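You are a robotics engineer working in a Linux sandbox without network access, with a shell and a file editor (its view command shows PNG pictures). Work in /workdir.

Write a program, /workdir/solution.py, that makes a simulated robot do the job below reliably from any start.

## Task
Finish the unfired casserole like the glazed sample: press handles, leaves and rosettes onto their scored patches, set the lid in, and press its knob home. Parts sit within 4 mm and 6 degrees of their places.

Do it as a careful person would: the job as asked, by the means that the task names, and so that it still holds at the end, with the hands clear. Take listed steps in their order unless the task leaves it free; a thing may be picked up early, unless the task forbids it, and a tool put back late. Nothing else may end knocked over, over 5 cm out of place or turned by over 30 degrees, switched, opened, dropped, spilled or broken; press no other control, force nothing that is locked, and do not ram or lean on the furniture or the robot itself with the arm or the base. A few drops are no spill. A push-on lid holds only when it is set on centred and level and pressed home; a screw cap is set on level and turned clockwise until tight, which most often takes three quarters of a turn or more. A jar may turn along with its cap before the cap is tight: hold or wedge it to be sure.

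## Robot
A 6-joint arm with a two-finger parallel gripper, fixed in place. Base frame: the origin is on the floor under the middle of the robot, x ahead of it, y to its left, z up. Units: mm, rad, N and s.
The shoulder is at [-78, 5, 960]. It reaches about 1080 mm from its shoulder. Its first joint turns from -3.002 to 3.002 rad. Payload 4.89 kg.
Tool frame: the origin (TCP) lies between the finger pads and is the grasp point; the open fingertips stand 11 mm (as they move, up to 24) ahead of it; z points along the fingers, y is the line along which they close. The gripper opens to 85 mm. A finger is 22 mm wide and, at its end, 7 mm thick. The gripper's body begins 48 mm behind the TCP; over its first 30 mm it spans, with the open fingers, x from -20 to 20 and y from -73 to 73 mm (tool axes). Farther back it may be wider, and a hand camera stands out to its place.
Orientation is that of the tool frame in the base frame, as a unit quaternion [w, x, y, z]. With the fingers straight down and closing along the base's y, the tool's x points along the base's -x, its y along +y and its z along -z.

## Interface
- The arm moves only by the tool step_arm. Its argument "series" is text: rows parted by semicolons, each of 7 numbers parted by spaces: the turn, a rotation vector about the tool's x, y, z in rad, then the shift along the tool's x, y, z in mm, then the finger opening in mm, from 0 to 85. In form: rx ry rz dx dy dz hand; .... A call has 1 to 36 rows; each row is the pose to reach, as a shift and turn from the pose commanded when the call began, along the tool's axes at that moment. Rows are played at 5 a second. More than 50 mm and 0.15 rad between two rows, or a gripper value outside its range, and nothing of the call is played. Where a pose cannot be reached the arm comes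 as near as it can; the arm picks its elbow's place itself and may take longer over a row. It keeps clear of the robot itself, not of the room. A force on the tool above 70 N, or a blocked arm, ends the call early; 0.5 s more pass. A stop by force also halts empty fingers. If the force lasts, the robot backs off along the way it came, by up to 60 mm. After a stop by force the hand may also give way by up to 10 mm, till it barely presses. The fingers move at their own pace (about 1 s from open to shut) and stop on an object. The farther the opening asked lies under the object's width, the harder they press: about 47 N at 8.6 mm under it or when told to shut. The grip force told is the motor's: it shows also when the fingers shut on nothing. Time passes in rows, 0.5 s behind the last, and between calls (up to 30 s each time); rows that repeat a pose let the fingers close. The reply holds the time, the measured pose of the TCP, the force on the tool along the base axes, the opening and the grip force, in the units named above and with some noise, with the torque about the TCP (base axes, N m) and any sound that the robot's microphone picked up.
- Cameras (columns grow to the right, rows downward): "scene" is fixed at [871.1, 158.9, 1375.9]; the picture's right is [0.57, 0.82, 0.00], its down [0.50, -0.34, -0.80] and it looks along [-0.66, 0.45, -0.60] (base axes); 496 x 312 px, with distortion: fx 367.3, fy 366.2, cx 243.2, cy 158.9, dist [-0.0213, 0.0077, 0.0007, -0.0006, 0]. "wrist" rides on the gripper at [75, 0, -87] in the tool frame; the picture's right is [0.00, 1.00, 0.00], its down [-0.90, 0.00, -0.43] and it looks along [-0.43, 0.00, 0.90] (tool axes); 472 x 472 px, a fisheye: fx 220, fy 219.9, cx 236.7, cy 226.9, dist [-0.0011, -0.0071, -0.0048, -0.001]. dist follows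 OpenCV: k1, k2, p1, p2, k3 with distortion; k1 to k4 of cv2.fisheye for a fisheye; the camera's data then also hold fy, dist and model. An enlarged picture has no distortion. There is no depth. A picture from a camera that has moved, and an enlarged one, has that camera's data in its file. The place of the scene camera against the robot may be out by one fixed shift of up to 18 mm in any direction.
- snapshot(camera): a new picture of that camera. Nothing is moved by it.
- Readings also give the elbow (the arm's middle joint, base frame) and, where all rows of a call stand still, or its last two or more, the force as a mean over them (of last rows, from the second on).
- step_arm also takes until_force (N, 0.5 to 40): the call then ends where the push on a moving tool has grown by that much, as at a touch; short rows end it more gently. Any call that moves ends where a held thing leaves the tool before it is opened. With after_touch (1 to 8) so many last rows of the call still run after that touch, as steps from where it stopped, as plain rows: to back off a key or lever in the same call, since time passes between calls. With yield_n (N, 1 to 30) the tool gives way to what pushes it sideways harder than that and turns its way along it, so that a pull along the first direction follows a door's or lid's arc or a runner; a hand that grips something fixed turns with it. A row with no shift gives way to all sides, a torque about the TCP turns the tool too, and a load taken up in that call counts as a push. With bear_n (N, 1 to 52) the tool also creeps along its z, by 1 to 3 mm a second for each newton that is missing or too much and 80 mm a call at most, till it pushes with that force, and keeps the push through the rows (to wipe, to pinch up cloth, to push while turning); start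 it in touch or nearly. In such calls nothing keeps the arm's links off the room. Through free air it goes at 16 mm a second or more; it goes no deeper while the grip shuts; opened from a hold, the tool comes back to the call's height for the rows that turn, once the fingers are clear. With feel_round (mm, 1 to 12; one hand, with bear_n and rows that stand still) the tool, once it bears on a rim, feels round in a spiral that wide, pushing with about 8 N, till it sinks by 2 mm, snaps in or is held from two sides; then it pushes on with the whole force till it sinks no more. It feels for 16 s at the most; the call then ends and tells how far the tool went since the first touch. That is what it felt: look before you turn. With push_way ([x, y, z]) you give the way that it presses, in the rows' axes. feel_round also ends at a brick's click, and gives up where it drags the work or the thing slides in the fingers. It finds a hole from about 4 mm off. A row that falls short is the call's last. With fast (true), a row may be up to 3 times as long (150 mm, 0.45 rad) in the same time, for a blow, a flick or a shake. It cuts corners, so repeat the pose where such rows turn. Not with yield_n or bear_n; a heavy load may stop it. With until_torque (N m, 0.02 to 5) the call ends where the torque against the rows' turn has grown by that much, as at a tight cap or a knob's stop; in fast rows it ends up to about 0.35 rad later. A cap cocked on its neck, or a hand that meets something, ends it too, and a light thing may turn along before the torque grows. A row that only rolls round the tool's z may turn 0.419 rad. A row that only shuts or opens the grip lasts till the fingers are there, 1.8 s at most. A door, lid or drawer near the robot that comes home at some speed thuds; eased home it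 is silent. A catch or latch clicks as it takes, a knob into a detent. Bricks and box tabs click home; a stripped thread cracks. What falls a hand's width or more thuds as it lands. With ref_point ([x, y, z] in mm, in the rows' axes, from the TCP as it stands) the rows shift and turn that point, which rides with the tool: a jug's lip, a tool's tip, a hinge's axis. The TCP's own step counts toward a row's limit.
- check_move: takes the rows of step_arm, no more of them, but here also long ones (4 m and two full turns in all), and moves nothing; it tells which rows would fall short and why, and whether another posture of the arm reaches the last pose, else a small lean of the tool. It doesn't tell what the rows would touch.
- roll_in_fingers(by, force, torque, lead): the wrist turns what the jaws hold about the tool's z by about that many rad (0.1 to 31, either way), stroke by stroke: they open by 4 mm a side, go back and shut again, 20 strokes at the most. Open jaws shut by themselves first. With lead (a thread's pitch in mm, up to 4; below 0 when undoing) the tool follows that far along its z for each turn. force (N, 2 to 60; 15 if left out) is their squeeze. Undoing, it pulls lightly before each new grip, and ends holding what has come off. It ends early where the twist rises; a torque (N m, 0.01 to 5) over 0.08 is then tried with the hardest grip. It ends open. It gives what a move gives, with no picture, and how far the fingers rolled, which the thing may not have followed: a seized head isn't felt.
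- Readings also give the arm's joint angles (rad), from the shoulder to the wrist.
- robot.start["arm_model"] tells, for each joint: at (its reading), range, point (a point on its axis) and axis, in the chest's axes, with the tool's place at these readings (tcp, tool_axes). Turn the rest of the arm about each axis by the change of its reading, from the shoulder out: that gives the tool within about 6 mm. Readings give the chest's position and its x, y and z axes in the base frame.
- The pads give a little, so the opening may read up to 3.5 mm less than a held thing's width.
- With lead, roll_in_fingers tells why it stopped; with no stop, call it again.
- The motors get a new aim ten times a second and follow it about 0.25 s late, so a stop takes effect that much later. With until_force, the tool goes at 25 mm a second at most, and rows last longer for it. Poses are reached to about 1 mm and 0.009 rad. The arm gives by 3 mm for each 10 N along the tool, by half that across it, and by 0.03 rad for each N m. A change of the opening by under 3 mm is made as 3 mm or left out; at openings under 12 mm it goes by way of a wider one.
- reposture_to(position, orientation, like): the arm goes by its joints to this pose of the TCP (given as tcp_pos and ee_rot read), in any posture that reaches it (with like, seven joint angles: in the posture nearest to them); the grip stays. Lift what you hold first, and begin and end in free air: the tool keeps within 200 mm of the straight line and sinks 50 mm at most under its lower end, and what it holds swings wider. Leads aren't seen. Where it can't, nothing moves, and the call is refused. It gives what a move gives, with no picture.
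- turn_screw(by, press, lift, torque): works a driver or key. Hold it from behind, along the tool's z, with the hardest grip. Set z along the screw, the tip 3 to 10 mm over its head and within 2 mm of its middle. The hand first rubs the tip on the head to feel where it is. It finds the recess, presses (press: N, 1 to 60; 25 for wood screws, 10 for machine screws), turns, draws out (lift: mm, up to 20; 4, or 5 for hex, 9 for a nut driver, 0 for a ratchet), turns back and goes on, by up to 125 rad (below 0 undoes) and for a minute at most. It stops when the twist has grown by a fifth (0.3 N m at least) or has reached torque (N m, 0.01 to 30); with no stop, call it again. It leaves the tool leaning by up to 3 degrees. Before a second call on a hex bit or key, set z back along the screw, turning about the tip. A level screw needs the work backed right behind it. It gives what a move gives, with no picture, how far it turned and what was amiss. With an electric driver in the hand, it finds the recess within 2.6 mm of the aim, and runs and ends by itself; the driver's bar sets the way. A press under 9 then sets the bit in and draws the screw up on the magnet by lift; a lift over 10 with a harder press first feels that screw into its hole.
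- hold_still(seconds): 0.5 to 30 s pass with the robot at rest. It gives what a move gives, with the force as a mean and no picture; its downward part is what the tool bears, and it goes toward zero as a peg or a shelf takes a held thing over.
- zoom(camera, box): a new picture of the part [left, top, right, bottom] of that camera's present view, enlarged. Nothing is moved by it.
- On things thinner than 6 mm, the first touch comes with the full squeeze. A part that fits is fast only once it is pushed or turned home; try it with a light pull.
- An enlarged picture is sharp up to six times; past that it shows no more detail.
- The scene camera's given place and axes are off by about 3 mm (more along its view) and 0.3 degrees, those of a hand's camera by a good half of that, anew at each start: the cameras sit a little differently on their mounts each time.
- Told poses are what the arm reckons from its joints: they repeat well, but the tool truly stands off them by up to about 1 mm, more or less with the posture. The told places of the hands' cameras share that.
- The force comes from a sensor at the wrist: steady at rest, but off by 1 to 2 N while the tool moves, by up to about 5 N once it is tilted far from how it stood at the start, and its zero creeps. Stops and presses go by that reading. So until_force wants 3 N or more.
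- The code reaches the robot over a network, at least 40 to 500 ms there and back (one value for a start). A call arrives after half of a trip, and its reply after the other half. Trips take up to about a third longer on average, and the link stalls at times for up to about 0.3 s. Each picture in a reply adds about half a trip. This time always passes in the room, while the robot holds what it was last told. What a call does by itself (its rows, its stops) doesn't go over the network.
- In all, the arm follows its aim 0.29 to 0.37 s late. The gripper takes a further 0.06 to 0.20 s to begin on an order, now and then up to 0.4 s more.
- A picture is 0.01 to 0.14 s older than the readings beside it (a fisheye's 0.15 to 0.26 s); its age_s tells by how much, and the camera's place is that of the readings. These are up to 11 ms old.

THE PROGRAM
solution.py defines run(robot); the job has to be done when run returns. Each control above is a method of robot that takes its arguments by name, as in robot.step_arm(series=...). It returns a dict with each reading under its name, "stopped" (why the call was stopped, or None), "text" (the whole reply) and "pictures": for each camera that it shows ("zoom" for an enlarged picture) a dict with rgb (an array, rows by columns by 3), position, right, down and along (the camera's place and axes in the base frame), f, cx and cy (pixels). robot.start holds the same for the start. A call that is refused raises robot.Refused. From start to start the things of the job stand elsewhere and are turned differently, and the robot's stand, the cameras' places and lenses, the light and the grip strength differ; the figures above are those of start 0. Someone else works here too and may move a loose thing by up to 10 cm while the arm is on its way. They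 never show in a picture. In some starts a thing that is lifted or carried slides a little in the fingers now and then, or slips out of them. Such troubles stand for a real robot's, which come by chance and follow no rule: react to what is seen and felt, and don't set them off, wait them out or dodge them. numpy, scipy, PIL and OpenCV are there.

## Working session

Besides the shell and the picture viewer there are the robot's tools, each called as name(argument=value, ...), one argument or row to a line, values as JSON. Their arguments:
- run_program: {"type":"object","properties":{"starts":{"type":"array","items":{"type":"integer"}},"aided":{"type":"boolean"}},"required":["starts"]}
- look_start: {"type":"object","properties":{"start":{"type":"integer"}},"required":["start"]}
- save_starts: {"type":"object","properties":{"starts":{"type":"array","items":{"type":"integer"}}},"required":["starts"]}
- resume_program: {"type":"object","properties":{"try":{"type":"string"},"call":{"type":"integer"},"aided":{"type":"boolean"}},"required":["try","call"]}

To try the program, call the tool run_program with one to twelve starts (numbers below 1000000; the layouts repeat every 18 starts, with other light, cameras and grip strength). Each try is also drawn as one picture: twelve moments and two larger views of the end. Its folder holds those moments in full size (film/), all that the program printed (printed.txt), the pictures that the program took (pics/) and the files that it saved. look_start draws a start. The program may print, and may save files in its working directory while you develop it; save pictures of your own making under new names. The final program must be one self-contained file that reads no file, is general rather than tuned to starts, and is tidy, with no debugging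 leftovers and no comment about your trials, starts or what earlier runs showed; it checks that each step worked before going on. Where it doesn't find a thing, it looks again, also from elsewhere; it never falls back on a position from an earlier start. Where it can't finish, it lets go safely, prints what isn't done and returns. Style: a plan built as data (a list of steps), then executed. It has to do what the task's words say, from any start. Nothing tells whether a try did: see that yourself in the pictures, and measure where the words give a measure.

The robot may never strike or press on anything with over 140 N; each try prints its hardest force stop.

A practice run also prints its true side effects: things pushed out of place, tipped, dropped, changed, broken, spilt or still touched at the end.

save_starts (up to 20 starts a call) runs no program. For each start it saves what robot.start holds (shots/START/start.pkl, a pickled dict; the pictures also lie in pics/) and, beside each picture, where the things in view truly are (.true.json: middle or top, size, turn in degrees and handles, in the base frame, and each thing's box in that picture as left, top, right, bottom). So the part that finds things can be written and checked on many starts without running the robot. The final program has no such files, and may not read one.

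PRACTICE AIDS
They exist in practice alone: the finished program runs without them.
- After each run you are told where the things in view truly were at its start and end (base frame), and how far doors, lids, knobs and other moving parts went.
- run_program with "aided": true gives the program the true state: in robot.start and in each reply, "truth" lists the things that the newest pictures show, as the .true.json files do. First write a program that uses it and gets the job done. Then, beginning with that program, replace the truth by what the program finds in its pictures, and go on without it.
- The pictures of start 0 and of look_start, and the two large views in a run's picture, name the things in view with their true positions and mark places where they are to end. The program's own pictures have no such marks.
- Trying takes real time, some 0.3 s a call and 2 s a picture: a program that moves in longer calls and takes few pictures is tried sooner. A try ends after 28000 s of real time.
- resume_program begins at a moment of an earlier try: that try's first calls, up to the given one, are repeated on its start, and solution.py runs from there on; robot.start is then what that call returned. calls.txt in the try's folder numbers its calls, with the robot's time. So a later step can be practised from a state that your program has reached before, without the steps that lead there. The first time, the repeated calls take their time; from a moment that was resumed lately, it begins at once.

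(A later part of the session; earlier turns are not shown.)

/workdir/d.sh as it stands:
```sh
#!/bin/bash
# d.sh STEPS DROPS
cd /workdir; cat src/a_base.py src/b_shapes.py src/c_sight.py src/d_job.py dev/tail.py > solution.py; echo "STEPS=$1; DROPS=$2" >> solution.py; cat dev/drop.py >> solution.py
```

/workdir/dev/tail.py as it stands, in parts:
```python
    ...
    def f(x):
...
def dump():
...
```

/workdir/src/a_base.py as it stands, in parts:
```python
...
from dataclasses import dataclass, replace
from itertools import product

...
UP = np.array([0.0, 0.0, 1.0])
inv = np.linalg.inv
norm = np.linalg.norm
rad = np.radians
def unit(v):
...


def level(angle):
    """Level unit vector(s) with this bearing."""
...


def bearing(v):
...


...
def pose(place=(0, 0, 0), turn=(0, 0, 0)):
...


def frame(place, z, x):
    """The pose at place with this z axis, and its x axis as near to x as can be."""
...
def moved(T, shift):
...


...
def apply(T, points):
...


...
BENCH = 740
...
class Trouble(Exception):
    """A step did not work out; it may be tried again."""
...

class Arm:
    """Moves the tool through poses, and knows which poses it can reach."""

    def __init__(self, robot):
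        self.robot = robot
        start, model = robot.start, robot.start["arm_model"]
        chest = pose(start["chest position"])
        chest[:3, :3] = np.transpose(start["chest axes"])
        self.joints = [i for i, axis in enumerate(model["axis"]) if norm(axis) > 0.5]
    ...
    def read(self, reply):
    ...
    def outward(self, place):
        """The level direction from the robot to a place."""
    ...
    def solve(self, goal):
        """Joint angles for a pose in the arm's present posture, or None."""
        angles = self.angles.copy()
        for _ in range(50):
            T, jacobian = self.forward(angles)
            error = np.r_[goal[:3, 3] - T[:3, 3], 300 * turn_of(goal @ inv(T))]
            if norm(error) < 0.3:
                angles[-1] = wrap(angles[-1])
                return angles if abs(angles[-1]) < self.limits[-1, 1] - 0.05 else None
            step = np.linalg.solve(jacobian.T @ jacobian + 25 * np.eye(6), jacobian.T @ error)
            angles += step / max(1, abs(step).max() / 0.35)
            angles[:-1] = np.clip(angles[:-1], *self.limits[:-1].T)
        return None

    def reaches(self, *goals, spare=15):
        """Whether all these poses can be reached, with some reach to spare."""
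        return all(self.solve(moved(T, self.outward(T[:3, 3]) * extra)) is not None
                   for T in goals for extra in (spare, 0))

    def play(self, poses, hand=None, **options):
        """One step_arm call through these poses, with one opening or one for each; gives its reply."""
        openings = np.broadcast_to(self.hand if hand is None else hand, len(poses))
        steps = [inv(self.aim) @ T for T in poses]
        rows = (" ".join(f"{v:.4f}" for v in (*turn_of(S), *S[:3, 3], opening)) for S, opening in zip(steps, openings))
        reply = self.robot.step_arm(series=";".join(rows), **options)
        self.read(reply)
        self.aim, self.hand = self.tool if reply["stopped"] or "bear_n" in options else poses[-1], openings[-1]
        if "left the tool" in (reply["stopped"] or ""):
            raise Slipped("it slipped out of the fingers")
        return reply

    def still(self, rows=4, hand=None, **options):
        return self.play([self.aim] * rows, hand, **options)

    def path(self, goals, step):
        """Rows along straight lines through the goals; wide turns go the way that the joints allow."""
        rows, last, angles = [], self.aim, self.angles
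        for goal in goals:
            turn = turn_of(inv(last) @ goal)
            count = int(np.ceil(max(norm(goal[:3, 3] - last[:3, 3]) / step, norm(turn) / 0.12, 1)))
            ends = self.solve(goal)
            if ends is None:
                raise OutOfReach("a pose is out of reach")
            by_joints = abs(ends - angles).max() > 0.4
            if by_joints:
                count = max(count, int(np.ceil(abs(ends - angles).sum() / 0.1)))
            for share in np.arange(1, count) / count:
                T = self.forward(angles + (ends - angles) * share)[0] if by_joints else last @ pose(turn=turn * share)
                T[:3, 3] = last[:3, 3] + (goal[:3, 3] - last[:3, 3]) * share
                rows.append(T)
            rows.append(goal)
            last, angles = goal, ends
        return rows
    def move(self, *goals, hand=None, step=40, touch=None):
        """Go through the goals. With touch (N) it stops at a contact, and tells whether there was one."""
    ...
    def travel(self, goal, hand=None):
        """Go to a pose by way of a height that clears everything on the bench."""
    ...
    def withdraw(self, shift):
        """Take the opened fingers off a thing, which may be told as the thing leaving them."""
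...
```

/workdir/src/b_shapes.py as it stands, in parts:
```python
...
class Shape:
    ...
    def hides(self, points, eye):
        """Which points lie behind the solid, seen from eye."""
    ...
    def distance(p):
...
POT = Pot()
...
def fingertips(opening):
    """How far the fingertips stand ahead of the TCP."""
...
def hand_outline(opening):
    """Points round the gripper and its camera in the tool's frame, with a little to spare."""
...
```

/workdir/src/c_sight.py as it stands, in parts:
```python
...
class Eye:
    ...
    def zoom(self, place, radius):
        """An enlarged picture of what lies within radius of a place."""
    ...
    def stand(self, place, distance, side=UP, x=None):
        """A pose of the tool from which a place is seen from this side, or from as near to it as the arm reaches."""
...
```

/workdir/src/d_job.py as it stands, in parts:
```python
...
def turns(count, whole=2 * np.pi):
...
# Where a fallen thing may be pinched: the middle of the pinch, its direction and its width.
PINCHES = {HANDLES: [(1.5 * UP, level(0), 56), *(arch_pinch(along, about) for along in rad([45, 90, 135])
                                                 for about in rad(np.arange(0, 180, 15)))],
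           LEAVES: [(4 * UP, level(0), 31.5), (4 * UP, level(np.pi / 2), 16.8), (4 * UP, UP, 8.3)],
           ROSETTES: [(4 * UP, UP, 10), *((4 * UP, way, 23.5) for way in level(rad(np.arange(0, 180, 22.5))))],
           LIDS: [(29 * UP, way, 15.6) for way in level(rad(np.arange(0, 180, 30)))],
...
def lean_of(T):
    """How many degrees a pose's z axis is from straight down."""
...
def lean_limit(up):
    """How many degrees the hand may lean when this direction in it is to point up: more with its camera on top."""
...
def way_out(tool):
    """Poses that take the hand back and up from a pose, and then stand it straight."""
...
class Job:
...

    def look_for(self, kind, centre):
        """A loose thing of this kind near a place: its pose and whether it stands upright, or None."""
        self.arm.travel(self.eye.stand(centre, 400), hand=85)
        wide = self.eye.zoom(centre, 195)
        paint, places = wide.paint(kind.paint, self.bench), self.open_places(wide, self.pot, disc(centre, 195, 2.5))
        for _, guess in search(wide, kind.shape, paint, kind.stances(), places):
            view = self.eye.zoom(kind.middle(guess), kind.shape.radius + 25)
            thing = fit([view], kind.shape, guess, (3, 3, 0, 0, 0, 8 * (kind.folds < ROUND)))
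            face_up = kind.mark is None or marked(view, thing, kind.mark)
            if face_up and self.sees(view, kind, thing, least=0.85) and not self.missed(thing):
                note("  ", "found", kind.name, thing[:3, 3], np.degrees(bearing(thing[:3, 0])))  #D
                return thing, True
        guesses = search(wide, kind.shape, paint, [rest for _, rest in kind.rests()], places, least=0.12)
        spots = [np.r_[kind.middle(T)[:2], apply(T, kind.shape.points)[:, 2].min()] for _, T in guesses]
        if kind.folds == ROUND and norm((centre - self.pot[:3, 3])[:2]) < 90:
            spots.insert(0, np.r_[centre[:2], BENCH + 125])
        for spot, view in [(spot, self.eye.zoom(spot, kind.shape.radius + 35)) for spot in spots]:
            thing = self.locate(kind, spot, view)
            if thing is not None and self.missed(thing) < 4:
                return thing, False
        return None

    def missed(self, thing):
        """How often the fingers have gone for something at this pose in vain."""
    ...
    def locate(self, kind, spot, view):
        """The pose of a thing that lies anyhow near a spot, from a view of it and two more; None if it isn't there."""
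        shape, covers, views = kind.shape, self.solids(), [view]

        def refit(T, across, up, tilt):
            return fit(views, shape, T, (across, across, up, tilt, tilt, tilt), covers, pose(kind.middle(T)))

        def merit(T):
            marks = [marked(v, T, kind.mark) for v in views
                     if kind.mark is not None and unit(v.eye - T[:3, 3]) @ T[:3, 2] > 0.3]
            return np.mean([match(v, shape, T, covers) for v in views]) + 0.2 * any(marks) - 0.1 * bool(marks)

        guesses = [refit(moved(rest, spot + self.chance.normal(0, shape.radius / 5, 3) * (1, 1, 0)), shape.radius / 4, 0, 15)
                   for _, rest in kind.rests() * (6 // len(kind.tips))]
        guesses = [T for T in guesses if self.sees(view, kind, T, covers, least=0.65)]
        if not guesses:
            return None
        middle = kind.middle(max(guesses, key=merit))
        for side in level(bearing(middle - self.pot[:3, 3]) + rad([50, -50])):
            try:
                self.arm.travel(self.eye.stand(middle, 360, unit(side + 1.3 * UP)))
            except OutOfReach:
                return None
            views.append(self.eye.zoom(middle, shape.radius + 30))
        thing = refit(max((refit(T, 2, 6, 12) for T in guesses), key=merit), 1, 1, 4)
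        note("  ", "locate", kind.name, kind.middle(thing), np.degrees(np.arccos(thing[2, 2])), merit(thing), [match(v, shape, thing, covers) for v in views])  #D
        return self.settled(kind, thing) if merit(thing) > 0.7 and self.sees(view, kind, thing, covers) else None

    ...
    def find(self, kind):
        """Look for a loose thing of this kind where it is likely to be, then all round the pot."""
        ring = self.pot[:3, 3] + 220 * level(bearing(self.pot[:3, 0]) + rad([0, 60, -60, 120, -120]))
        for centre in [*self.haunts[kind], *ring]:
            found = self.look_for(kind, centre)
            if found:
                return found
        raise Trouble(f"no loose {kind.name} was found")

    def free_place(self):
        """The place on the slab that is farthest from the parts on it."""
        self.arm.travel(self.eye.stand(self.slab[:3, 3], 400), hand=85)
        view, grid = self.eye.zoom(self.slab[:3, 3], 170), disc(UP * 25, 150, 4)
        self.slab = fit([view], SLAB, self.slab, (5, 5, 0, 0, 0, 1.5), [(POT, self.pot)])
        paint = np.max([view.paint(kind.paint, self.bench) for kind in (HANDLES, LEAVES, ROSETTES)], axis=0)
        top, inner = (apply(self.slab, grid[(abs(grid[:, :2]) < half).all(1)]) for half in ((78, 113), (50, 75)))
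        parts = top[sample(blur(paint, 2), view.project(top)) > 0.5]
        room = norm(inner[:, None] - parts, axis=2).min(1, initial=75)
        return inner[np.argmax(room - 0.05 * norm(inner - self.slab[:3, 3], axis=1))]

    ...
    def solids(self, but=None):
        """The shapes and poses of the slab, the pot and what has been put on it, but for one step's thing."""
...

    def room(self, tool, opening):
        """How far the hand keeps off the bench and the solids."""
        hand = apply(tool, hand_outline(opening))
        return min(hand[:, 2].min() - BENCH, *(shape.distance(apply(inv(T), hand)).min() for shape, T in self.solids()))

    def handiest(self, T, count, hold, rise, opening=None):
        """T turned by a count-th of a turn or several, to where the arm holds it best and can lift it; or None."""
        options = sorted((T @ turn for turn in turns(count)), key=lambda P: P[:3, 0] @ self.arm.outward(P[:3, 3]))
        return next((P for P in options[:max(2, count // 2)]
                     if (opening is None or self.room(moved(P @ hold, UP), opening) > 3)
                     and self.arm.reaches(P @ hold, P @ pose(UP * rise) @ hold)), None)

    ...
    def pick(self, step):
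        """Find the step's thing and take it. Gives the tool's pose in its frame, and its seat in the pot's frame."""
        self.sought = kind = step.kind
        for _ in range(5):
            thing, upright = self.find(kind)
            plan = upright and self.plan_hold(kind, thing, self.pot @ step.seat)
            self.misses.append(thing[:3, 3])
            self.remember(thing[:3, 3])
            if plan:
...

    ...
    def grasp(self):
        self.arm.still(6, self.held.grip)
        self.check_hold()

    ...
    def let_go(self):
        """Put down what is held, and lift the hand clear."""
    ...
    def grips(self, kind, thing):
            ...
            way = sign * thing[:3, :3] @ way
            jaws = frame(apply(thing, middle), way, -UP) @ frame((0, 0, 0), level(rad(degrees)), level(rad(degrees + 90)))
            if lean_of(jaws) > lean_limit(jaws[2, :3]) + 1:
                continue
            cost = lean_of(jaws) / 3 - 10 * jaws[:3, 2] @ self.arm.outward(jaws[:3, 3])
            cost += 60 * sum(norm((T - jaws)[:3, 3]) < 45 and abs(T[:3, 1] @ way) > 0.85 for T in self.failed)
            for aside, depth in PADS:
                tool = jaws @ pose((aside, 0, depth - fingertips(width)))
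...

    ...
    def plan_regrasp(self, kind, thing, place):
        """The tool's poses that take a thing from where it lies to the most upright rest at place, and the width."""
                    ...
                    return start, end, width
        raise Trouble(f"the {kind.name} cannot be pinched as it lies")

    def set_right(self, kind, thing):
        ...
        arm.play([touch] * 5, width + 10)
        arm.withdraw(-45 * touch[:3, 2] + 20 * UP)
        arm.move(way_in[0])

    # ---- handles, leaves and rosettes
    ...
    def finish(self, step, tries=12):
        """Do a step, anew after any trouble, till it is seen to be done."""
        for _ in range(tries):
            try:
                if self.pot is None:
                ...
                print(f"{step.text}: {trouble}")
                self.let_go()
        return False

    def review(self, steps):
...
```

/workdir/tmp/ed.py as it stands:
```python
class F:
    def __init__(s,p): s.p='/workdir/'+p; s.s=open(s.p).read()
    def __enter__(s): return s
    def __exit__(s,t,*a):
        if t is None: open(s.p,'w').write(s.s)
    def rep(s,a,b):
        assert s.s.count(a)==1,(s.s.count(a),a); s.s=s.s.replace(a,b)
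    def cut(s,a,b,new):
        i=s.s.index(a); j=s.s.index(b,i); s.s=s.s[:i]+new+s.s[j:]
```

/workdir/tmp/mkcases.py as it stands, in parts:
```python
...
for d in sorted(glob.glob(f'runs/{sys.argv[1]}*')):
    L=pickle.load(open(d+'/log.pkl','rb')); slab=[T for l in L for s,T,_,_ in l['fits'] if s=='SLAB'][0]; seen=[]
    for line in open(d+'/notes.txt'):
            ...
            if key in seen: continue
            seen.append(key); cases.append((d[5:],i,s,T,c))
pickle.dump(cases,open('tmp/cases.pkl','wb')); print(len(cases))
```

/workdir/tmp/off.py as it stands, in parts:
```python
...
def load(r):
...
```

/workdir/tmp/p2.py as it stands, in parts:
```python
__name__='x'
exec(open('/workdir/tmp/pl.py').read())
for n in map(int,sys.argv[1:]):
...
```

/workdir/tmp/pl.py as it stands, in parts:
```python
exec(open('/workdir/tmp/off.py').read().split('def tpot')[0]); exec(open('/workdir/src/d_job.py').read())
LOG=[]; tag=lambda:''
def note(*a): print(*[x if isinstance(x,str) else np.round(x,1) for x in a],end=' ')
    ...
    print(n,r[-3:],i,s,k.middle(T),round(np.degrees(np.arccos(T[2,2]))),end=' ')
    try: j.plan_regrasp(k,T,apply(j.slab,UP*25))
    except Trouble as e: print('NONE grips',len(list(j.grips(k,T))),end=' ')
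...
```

```bash
cd /workdir; grep -n -A8 "DROP 3" runs/072_start102/notes.txt | cut -c1-140; grep -n -B3 -A6 "#627" runs/072_start100/notes.txt | cut -c1-140; grep -n "DROP" runs/072_start100/notes.txt; python tmp/sh.py 072_start102:326-331+072_start100:614-619 4 300
```

```text
127:DROP 3.0 row 7.0 37.0 320.9,422.2,789.7 #327 c624
128-press on the second leaf: dropped by the test #327 c625
129-   check 3.0,2.9,-0.0,-3.0 0.68,0.00 #329 c632
130-   check 3.8,3.4,-0.0,-4.8 0.57,0.00 #331 c635
131-press on the second leaf: no loose leaf was found #403 c810
132-   check -0.4,3.4,0.0,-4.7 0.72,0.00 #405 c814
133-   check 4.3,3.7,0.0,-4.5 0.50,0.00 #407 c817
134-press on the second leaf: no loose leaf was found #480 c993
135-   check 0.4,3.4,0.0,-2.3 0.68,0.00 #482 c997
231-   eased -0.1,-0.3,0.3,-0.6 gap 2.2 #615 c1203
232-   check -0.4,0.7,-0.0,-1.2 0.95,1.00 #617 c1208
233-===== press on the first leaf OK #617 c1208
234:press on the second leaf: no loose leaf was found #627 c1228
235-   check -0.3,3.4,0.0,-4.7 0.77,0.00 #629 c1232
236-   check 4.2,3.3,0.0,-4.4 0.49,0.00 #631 c1235
237-press on the second leaf: no loose leaf was found #641 c1255
238-   check 2.9,3.0,-0.0,-4.9 0.66,0.00 #643 c1259
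239-   check 4.1,3.7,0.0,-4.7 0.56,0.00 #645 c1262
240-press on the second leaf: no loose leaf was found #655 c1282
7:DROP 0.00 row 9.0 23.0 486.0,571.9,833.4 #9 c20
219:DROP 2.0 row 29.0 34.0 404.2,548.8,852.6 #596 c1152
256:DROP 4.0 row 13.0 38.0 341.4,520.2,761.0 #717 c1402
269:DROP 5.0 row 12.0 39.0 338.8,529.8,761.0 #736 c1447
282:DROP 6.0 row 30.0 32.0 382.1,686.0,918.9 #755 c1491
298:DROP 7.0 row 10.0 20.0 203.2,729.3,922.2 #780 c1560
```

View /workdir/tmp/m.png

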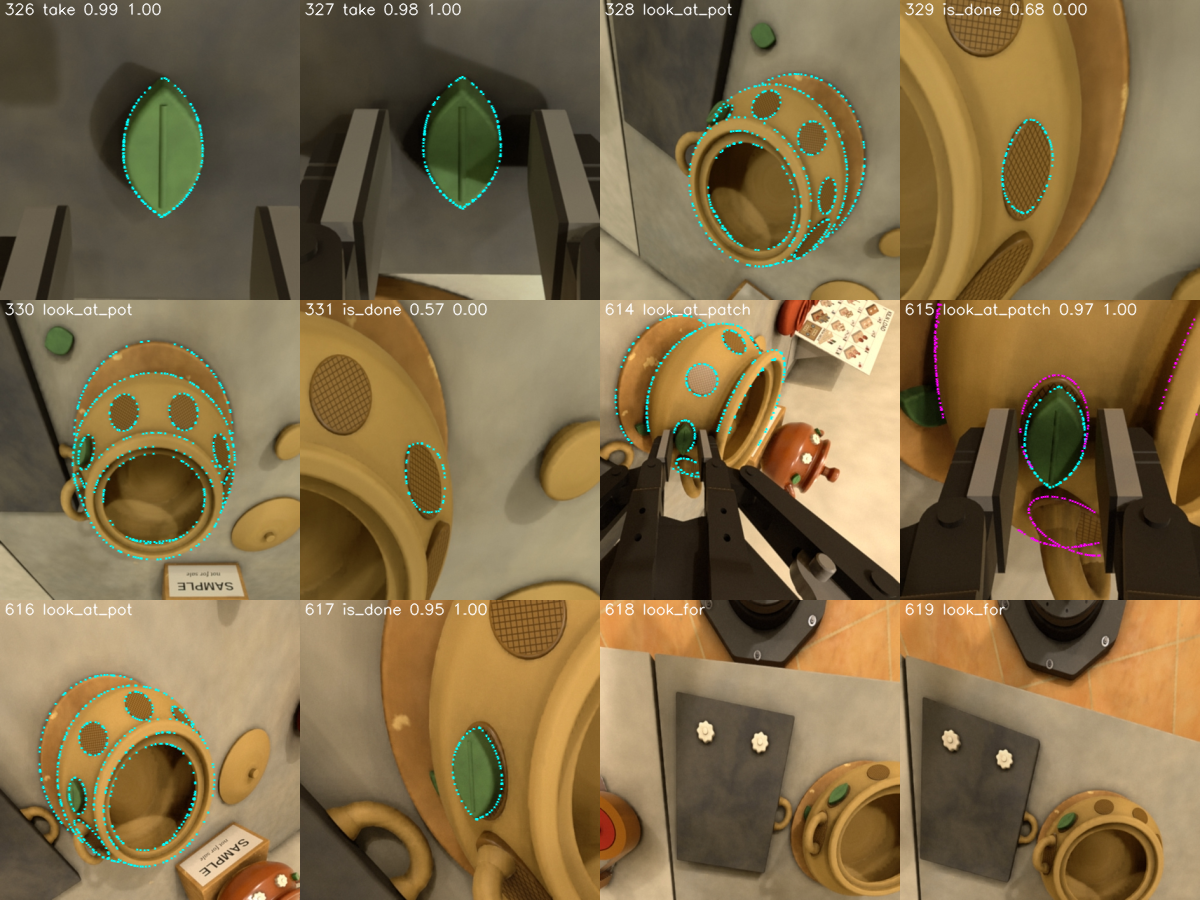

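```bash
cd /workdir && sed 's/name=.m.)/name="n")/' tmp/sh.py > tmp/shn.py && python tmp/shn.py 072_start102:332-337+072_start100:618-623 4 300
```

```text
(no output)
```

View /workdir/tmp/n.png

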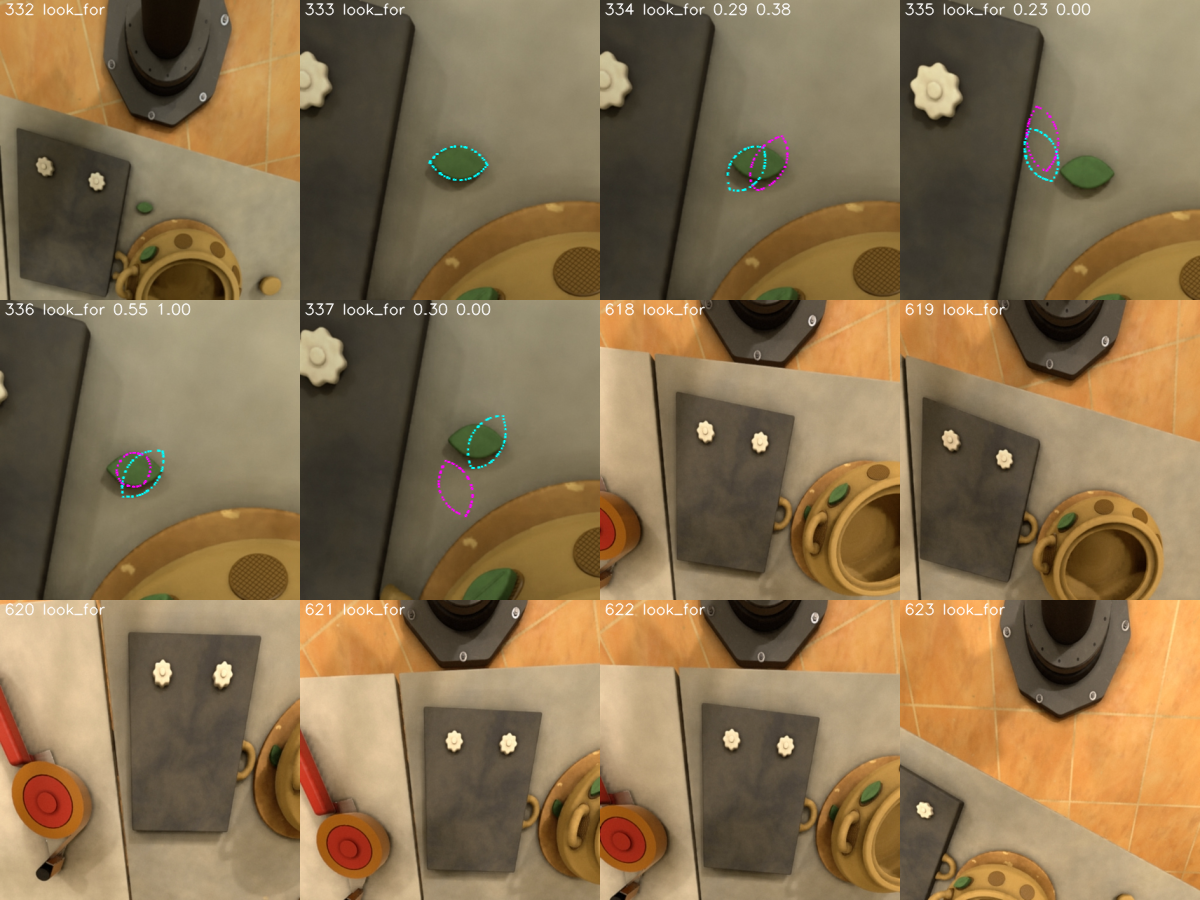

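```bash
cd /workdir && python tmp/dn.py 072 40 all | grep -E "##|RG" | grep -v FAILED | sed -E 's/ e-?[0-9.]+,-?[0-9.]+,-?[0-9.]+//g; s/ m[0-9.]+//g' | cut -c1-700; sed -n '/#12[0-9] /p;/#13[0-3] /p' runs/072_start103/notes.txt | cut -c1-120
```

```text
## 072_start100
 * lid in OK | found DROP 382,686,918 c1491 loc 380,683,880 t13 #767 RG 0/-0 w15.6 t0 r52.1 =15.6 c1519 found
 * knob home OK | found DROP 203,729,922 c1560 found !the knob is not where it was #783 c1569 loc 85,731,752 t180 #796 RG 60/-44 w37.2 t76 r5.8 !the fingers met something beside the knob #797 c1593 loc 85,731,752 t180 #810 RG 60/-44 w37.2 t76 r5.7 =37.2 c1621 loc 522,484,781 t70 #824 loc 470,567,743 t23 #826 loc 522,485,781 t70 #894 RG 30/-40 w37.2 t0 r10.0 =37.2 c1741 found
## 072_start101
 * first leaf OK | found !the leaf is not where it was #512 c1003 found DROP 302,567,808 c1021 found RG 15/15 w31.5 t0 r0.42 =32.0 c1041 found
 * second leaf OK | loc 390,569,768 t3 #547 RG 0/1 w16.8 t0 r1.4 =17.2 c1097 DROP 388,567,842 c1098 found !it slipped out of the fingers #556 c1119 loc 97,735,747 t93 #569 RG 60/-33 w31.5 t0 r4.1 =32.0 c1151 !it slipped out of the fingers #570 c1154 loc 421,531,768 t177 #584 RG 60/-44 w16.8 t78 r1.8 =16.8 c1187 found
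 * knob home OK | found DROP 259,810,922 c1908 loc 317,846,756 t68 #1127 RG 29/-44 w37.2 t7 r5.0 =37.6 c1931 found
## 072_start102
 * second rosette OK | loc 301,429,743 t0 #824 RG 0/-0 w23.5 t0 r2.6 =24.1 c1806 DROP 301,429,829 c1807 loc 302,429,743 t0 #842 RG 0/0 w23.5 t0 r2.6 =24.1 c1842 found
 * knob home OK | found DROP 201,677,815 c1928 loc 183,674,756 t68 #886 RG 60/-8 w37.2 t0 r6.0 !the fingers met something beside the knob #887 c1955 loc 183,674,755 t68 #900 RG 0/60 w37.2 t5 r3.8 =37.4 c1981 found
## 072_start103
 * second handle OK | found DROP 105,622,799 c128 loc 118,615,747 t96 #63 RG -44/52 w56.0 t0 r0.31 =56.8 c164 !it slipped out of the fingers #64 c166 loc 283,563,753 t85 #81 RG 0/-44 w15.8 t29 r3.5 =15.2 c200 loc 456,579,771 t99 #95 RG -30/60 w56.0 t9 r3.5 =57.6 c232 !it slipped out of the fingers #96 c235 loc 364,469,772 t96 #113 RG 60/-36 w56.0 t0 r6.0 =57.2 c273 found !the handle is not on its seat #133 c333 loc 334,713,747 t69 #146 loc 340,700,755 t24 #159 loc 230,575,758 t22 #183 found
 * first leaf OK | found DROP 261,540,815 c451 found RG 0/0 w31.5 t0 r2.6 =32.0 c471 found
 * second leaf OK | found DROP 263,527,789 c545 loc 260,525,744 t177 #249 RG -30/60 w16.8 t91 r1.7 =17.2 c576 loc 433,532,773 t87 #259 RG -15/60 w31.5 t12 r3.6 =32.0 c605 found
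 * second rosette OK | found DROP 263,515,790 c709 loc 238,541,744 t179 #315 RG 60/-44 w23.5 t75 r1.3 =24.0 c742 loc 416,519,777 t89 #326 RG -19/60 w23.5 t14 r3.5 =24.0 c775 found
   touch -0.3,0.3,0.0,0.7 proud -3.5 #121 c303
   force 2.7 #121 c303
   eased -0.1,-2.9,-2.3,-0.7 gap 0.40 #123 c306
   touch -0.8,-2.6,-6.6,0.6 proud -4.2 #125 c314
   touch 1.3,0.6,-0.6,-0.5 proud -4.9 #127 c321
   force 6.3 #127 c322
   eased 1.4,0.5,-0.3,-0.4 gap 2.5 #129 c325
   check 0.8,2.7,-1.0,0.4 0.26,0.79 #131 c330
   check 6.3,-3.6,-3.1,20.4 0.13,0.32 #133 c333
press on the second handle: the handle is not on its seat #133 c333
```

```bash
cd /workdir && python tmp/sh.py 072_start103:117,118,121,123,125,127,129,130 4 300 raw; grep -n -E "#11[4-9] " runs/072_start103/notes.txt | cut -c1-120; awk 'NR>=322 && NR<=331' runs/072_start103/calls.txt | cut -c1-220
```

```text
57:   regrasp 145.0 29.2 lean 60.0 -35.9 w 56.0 tip 0.00 room 6.0 #114 c268
58:   width 57.2 21.9 #114 c273
59:   found handle 469.4,571.4,765.0 149.4 #116 c287
60:handle at 469.2,570.6,765.0 lean 10.0 11.2 17.9 #118 c293
322 740.5 s step_arm
323 743.0 s step_arm
324 743.2 s zoom
325 743.5 s zoom
326 745.0 s step_arm
327 746.6 s step_arm
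328 753.8 s step_arm
329 754.0 s zoom
330 754.4 s zoom
331 759.2 s step_arm
```

View /workdir/tmp/m.png

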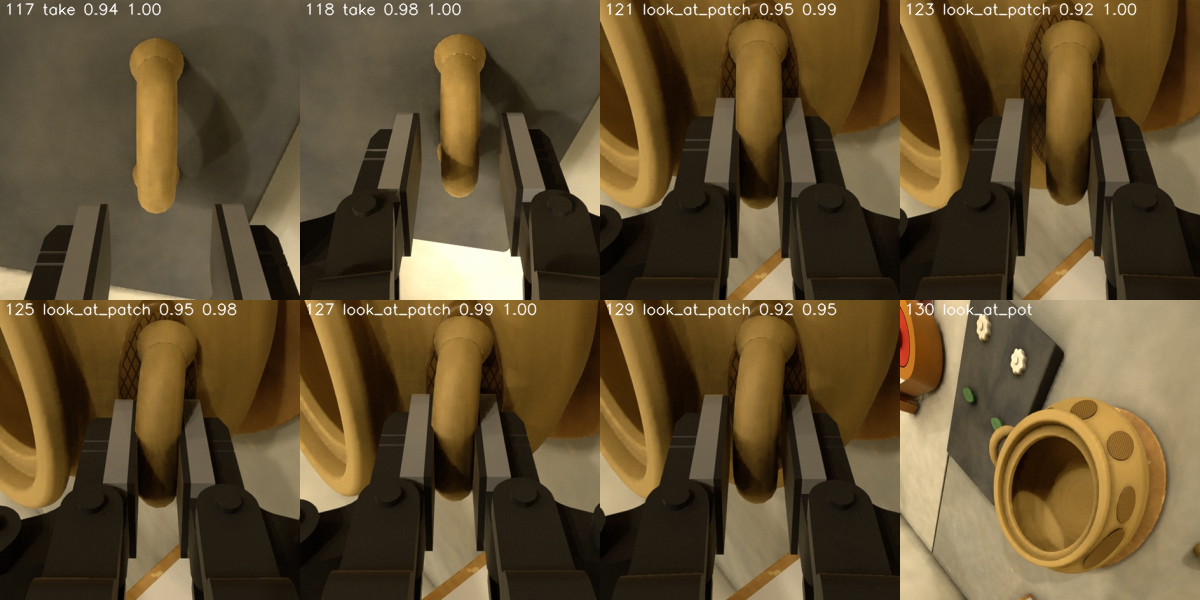

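```bash
cd /workdir && python - <<'E'
import sys; sys.path.insert(0,'tmp')
from ed import F
with F('src/a_base.py') as f:
    f.rep('''class Arm:''','''class Lost(Trouble):
    """A thing is nowhere to be seen."""


class Arm:''')
with F('src/d_job.py') as f:
    f.rep('''    def look_for(self, kind, centre):
        """A loose thing of this kind near a place: its pose and whether it stands upright, or None."""
        self.arm.travel(self.eye.stand(centre, 400), hand=85)
        wide = self.eye.zoom(centre, 195)
''','''    def look_from(self, side, place, radius):
        """A view of a place from this side, or None where the arm does not get there."""
        try:
            self.arm.travel(self.eye.stand(place, 400, side), hand=85)
        except OutOfReach:
            return None
        return self.eye.zoom(place, radius)

    def slants(self, place):
        """Sides from which a place is seen aslant, past the pot and not from beyond."""
        sides = unit(level(bearing(place - self.pot[:3, 3]) + rad([45, -45, 0, 90, -90, 135, -135, 180])) + 1.1 * UP)
        return [side for side in sides if side @ self.arm.outward(place) < 0.3
                and not POT.hides(apply(inv(self.pot), [place]), apply(inv(self.pot), place + 400 * side))[0]]

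    def look_for(self, kind, centre, side):
        """A loose thing of this kind near a place: its pose and whether it stands upright, or None."""
        wide = self.look_from(side, centre, 195)
        if wide is None:
            return None
''')
    f.cut('        for side in level(bearing(middle - self.pot[:3, 3]) + rad([50, -50])):','        thing = refit(max(','''        others = (self.look_from(side, middle, shape.radius + 30) for side in self.slants(middle))
        views += islice(filter(None, others), 2)
''')
    f.cut('        ring = self.pot[:3, 3] + 220','    def free_place','''        foot, sides = self.pot[:3, 3], level(bearing(self.pot[:3, 0]) + rad([0, 60, -60, 120, -120]))
        looks = [(centre, UP) for centre in (*self.haunts[kind], *(foot + 220 * sides))]
        looks += [(foot + 100 * side, unit(side + UP)) for side in sides[:3]]
        for centre, side in looks:
            found = self.look_for(kind, centre, side)
            if found:
                return found
        raise Lost(f"no loose {kind.name} was found")

''')
    f.cut('    def room(self, tool, opening):','    def handiest','''    def clearance(self, points):
        """How far these points keep off the solids; the pot is given a wider berth."""
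        return min(shape.distance(apply(inv(T), points)).min() - 1.5 * (shape is POT) for shape, T in self.solids())

    def room(self, tool, opening):
        """How far the hand keeps off the bench and the solids."""
        hand = apply(tool, hand_outline(opening))
        return min(hand[:, 2].min() - BENCH, self.clearance(hand))

''')
    f.rep('''            jaws = frame(apply(thing, middle), way, -UP) @''','''            if abs(way[2]) > 0.8:
                continue
            jaws = frame(apply(thing, middle), way, -UP) @''')
    f.rep('''            if lean_of(jaws) > lean_limit(jaws[2, :3]) + 1:
                continue
            cost = lean_of(jaws) / 3 - 10 * jaws[:3, 2] @ self.arm.outward(jaws[:3, 3])
            cost += 60 * sum(norm((T - jaws)[:3, 3]) < 45 and abs(T[:3, 1] @ way) > 0.85 for T in self.failed)
''','''            failures = sum(norm((T - jaws)[:3, 3]) < 45 and abs(T[:3, 1] @ way) > 0.85 for T in self.failed)
            if failures > 1 or lean_of(jaws) > lean_limit(jaws[2, :3]) + 1:
                continue
            cost = 60 * failures + lean_of(jaws) / 3 - 10 * jaws[:3, 2] @ self.arm.outward(jaws[:3, 3])
''')
    f.cut('''        raise Trouble(f"the {kind.name} cannot be pinched as it lies")''','''        arm.still(6, self.held.grip)
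        self.held = replace''','''        return None

    def plan_nudge(self, kind, thing):
        """The tool's poses through which the shut fingers push a thing toward the open."""
        points, middle = apply(thing, kind.shape.points[::10]), kind.middle(thing)
        away, hand = level(bearing(middle - self.pot[:3, 3])), hand_outline(0)

        def cramp(way):
            end = np.r_[middle[:2], BENCH + 4] + 50 * way
            return 2 * max(norm(end - self.pot[:3, 3]), 165) - self.clearance([end])

        ways = [way for way in level(rad(np.arange(0, 360, 10)))
                if min(self.clearance(points + 3 * UP + way * gone) for gone in range(10, 60, 10)) > -4]
        for way, height, lean, turn in product(sorted(ways, key=cramp), (2.5, 5, 11), (0, 0.3, 0.6, 0.95), turns(12)):
            tool = frame(middle, -UP - lean * away, away) @ turn @ pose(-fingertips(0) * UP)
            tool = moved(tool, (points[:, 2].min() + height - apply(tool, hand)[:, 2].min()) * UP)
            if self.room(tool, 0) < 0.5:
                continue
            touch = next((gone for gone in range(-50, 0, 2)
                          if kind.shape.distance(apply(inv(thing) @ moved(tool, gone * way), hand)).min() < 0), None)
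            stroke = [moved(tool, (touch + gone) * way) for gone in range(-7, 50, 7)] if touch else []
            path = stroke and [*way_out(stroke[0]), *stroke, *way_out(stroke[-1])]
            if path and all(self.room(T, 0) > 0.5 for T in path) and self.arm.reaches(*path, spare=5):
                note("   nudge", np.degrees(bearing(way)), height, lean, touch)  #D
                return stroke
        raise Trouble(f"the {kind.name} can be neither pinched nor pushed as it lies")

    def reach_in(self, kind, tool, opening):
        """Bring the fingers to a pose beside a thing, feeling for anything in their way."""
        arm, (above, leaning, *way) = self.arm, way_out(tool)[::-1]
        arm.travel(above, hand=opening)
        if arm.move(leaning, touch=10) or arm.move(*way, tool, step=5, touch=4) and norm((arm.tool - tool)[:3, 3]) > 2:
            raise Trouble(f"the fingers met something beside the {kind.name}")

    def back_out(self):
        way = way_out(self.arm.aim)
        self.arm.withdraw((way[2] - self.arm.aim)[:3, 3])
        self.arm.move(*way[3:])

    def nudge(self, kind, thing):
        """Push a thing that cannot be pinched where it lies out of its corner."""
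        stroke = self.plan_nudge(kind, thing)
        self.reach_in(kind, stroke[0], 0)
        self.arm.move(stroke[-1], step=3, touch=4)
        note("   pushed", norm((self.arm.aim - stroke[0])[:3, 3]))  #D
        self.arm.withdraw((stroke[0] - stroke[1])[:3, 3] / 2)
        self.back_out()

    def set_right(self, kind, thing):
        """Pinch a thing as it lies, and set it down on a free place of the slab, as nearly upright as the hand can."""
        arm, place = self.arm, self.free_place()
        plan = self.plan_regrasp(kind, thing, place)
        if plan is None:
            return self.nudge(kind, thing)
        start, end, width = plan
        self.failed.append(start)
        self.reach_in(kind, start, width + 7)
        self.held, self.way = replace(kind, width=width, grip=width - 3.5, ease=width + 7), [arm.aim]
''')
    f.rep('''        arm.withdraw(-45 * touch[:3, 2] + 20 * UP)
        arm.move(way_in[0])
''','''        self.back_out()
''')
    f.rep('level(0), 56)','level(0), 57.5)'); f.rep('level(0), 31.5)','level(0), 32)'); f.rep('way, 23.5)','way, 24)')
    f.rep('self.missed(thing) < 4','self.missed(thing) < 6')
    f.rep('''        for _ in range(5):
            thing, upright''','''        for _ in range(7):
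            thing, upright''')
    f.rep('''        for _ in range(tries):
            try:''','''        while tries > 0:
            tries -= 1
            try:''')
    f.rep('''                self.let_go()
        return False''','''                self.let_go()
                tries -= 3 * isinstance(trouble, Lost)
        return False''')
with F('src/a_base.py') as f: f.rep('import product','import islice, product')
with F('tmp/mkcases.py') as f:
    f.rep("if s=='SLAB'][0]","if s=='SLAB'][-1]"); f.rep("cases.append((d[5:],i,s,T,c))","cases.append((d[5:],i,s,T,[('SLAB',slab),*c[1:]]))")
with F('tmp/pl.py') as f:
    f.rep("try: j.plan_regrasp(k,T,apply(j.slab,UP*25))","try: j.plan_regrasp(k,T,apply(j.slab,UP*25)) or j.plan_nudge(k,T)")
E
python tmp/mkcases.py 072; python - <<'E'
exec(open('/workdir/tmp/off.py').read().split('def tpot')[0])
cases=pickle.load(open('/workdir/tmp/cases.pkl','rb'))
c=[c for c in cases if c[0]=='072_start100'][0]
for a in (-116,-60,0): cases.append((c[0],0,'LEAF',pose((430,597,748.2),UP*rad(a)),c[4]))
for a in (-116,): cases.append((c[0],0,'ROSETTE',pose((330,600,748.2),UP*rad(a)),c[4]))
pickle.dump(cases,open('/workdir/tmp/cases.pkl','wb'))
E
python tmp/pl.py 2>&1 | grep -vE "regrasp [0-9]{2,} " | cut -c1-170
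```

```text
49
1 100 89 LEAF [403.2 513.  744.2] 0    regrasp 4 2.6 lean 0.0 -0.4 w 32 tip 0.0 room 0.6 0.6 s
2 100 156 LEAF [402.3 511.7 743.3] 27 NONE grips 0 2.3 s
6 101 39 HANDLE [367.3 620.8 754.4] 144    regrasp 6 118.1 lean 36.1 44.7 w 16.0 tip 90.3 room 2.1 2.3 s
7 101 291 LEAF [292.6 572.9 744.6] 178    regrasp 6 104.7 lean 60.0 -44.0 w 16.8 tip 74.0 room 1.8 0.6 s
10 102 138 LEAF [372.3 420.9 744.8] 5    regrasp 2 17.6 lean 15.0 20.0 w 32 tip 0.0 room 0.5 0.7 s
11 102 265 LEAF [372.  421.  744.6] 177    regrasp 2 140.3 lean -15.1 60.0 w 32 tip 102.1 room 0.6 0.6 s
16 102 421 KNOB [397.3 685.9 757.3] 68    nudge 130.0 5 0.3 -38 6.4 s
17 103 37 HANDLE [319.3 581.7 750.4] 116    nudge -130.0 2.5 0.6 -44 1.6 s
20 103 291 LEAF [266.4 528.9 748.6] 86    nudge -160.0 11 0 -14 0.8 s
21 103 347 LEAF [266.5 529.2 748.6] 87    nudge -160.0 11 0 -14 0.9 s
22 103 449 ROSETTE [198.5 579.9 752.2] 179    regrasp 6 110.6 lean -30.0 60.0 w 24 tip 89.5 room 0.7 2.8 s
25 100 37 HANDLE [461.6 570.4 747.7] 102    regrasp 1 79.9 lean 0.0 -44.0 w 57.5 tip 58.0 room 0.2 1.5 s
29 101 39 HANDLE [363.  620.9 750.6] 117    nudge -130.0 11 0.3 -32 1.6 s
30 101 180 HANDLE [370.5 748.1 757.3] 107    regrasp 4 88.6 lean -36.1 54.7 w 16.0 tip 53.7 room 1.4 2.3 s
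31 101 299 HANDLE [325.4 642.9 772.7] 54 NONE grips 0 4.9 s
32 101 431 HANDLE [362.8 621.2 748.5] 102    nudge -130.0 11 0.3 -32 1.7 s
38 102 55 HANDLE [427.4 492.5 754.3] 67    nudge 40.0 5 0.6 -38 2.1 s
39 102 129 HANDLE [427.5 492.7 754.1] 68    nudge 40.0 5 0.6 -38 2.1 s
49 100 0 LEAF [430.  597.  752.4] 0 NONE grips 0 2.1 s
50 100 0 LEAF [430.  597.  752.4] 0 NONE grips 0 1.8 s
51 100 0 LEAF [430.  597.  752.4] 0 NONE grips 0 2.2 s
52 100 0 ROSETTE [330.  600.  752.4] 0 NONE grips 0 4.9 s
```

```bash
cd /workdir && python - <<'E'
import sys; sys.path.insert(0,'tmp')
from ed import F
with F('src/d_job.py') as f:
    f.rep('''        for way, height, lean, turn in product(sorted(ways, key=cramp), (2.5, 5, 11), (0, 0.3, 0.6, 0.95), turns(12)):
            tool = frame(middle, -UP''','''        stances = list(product((0, 6, -6, 12, -12), (2.5, 5, 11), (0, 0.3, 0.6, 0.95), turns(8)))
        for way, (aside, height, lean, turn) in product(sorted(ways, key=cramp), stances):
            tool = frame(middle + aside * np.cross(UP, way), -UP''')
    f.rep("level(rad(np.arange(0, 360, 10)))\n                if min","level(rad(np.arange(0, 360, 12)))\n                if min")
    f.rep("height, lean, touch)","aside, height, lean, touch)")
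E
python tmp/pl.py 2 16 17 20 29 38 49 50 51 52 2>&1 | cut -c1-170
```

```text
2 100 156 LEAF [402.3 511.7 743.3] 27    nudge 48.0 12 5 0 -14 1.9 s
16 102 421 KNOB [397.3 685.9 757.3] 68    nudge 120.0 -6 11 0.3 -30 7.4 s
17 103 37 HANDLE [319.3 581.7 750.4] 116    nudge -132.0 0 2.5 0.6 -42 1.6 s
20 103 291 LEAF [266.4 528.9 748.6] 86    nudge -156.0 0 11 0 -12 0.8 s
29 101 39 HANDLE [363.  620.9 750.6] 117    nudge -132.0 0 11 0.3 -34 1.5 s
38 102 55 HANDLE [427.4 492.5 754.3] 67    nudge 36.0 0 5 0.6 -38 2.0 s
49 100 0 LEAF [430.  597.  752.4] 0 NONE grips 0 4.6 s
50 100 0 LEAF [430.  597.  752.4] 0    nudge 12.0 -12 2.5 0.6 -8 2.4 s
51 100 0 LEAF [430.  597.  752.4] 0 NONE grips 0 5.1 s
52 100 0 ROSETTE [330.  600.  752.4] 0    nudge -48.0 -12 2.5 1.0 -16 5.0 s
```

```bash
cd /workdir && ./d.sh "range(4)" "range(4)"
```

```text
(no output)
```

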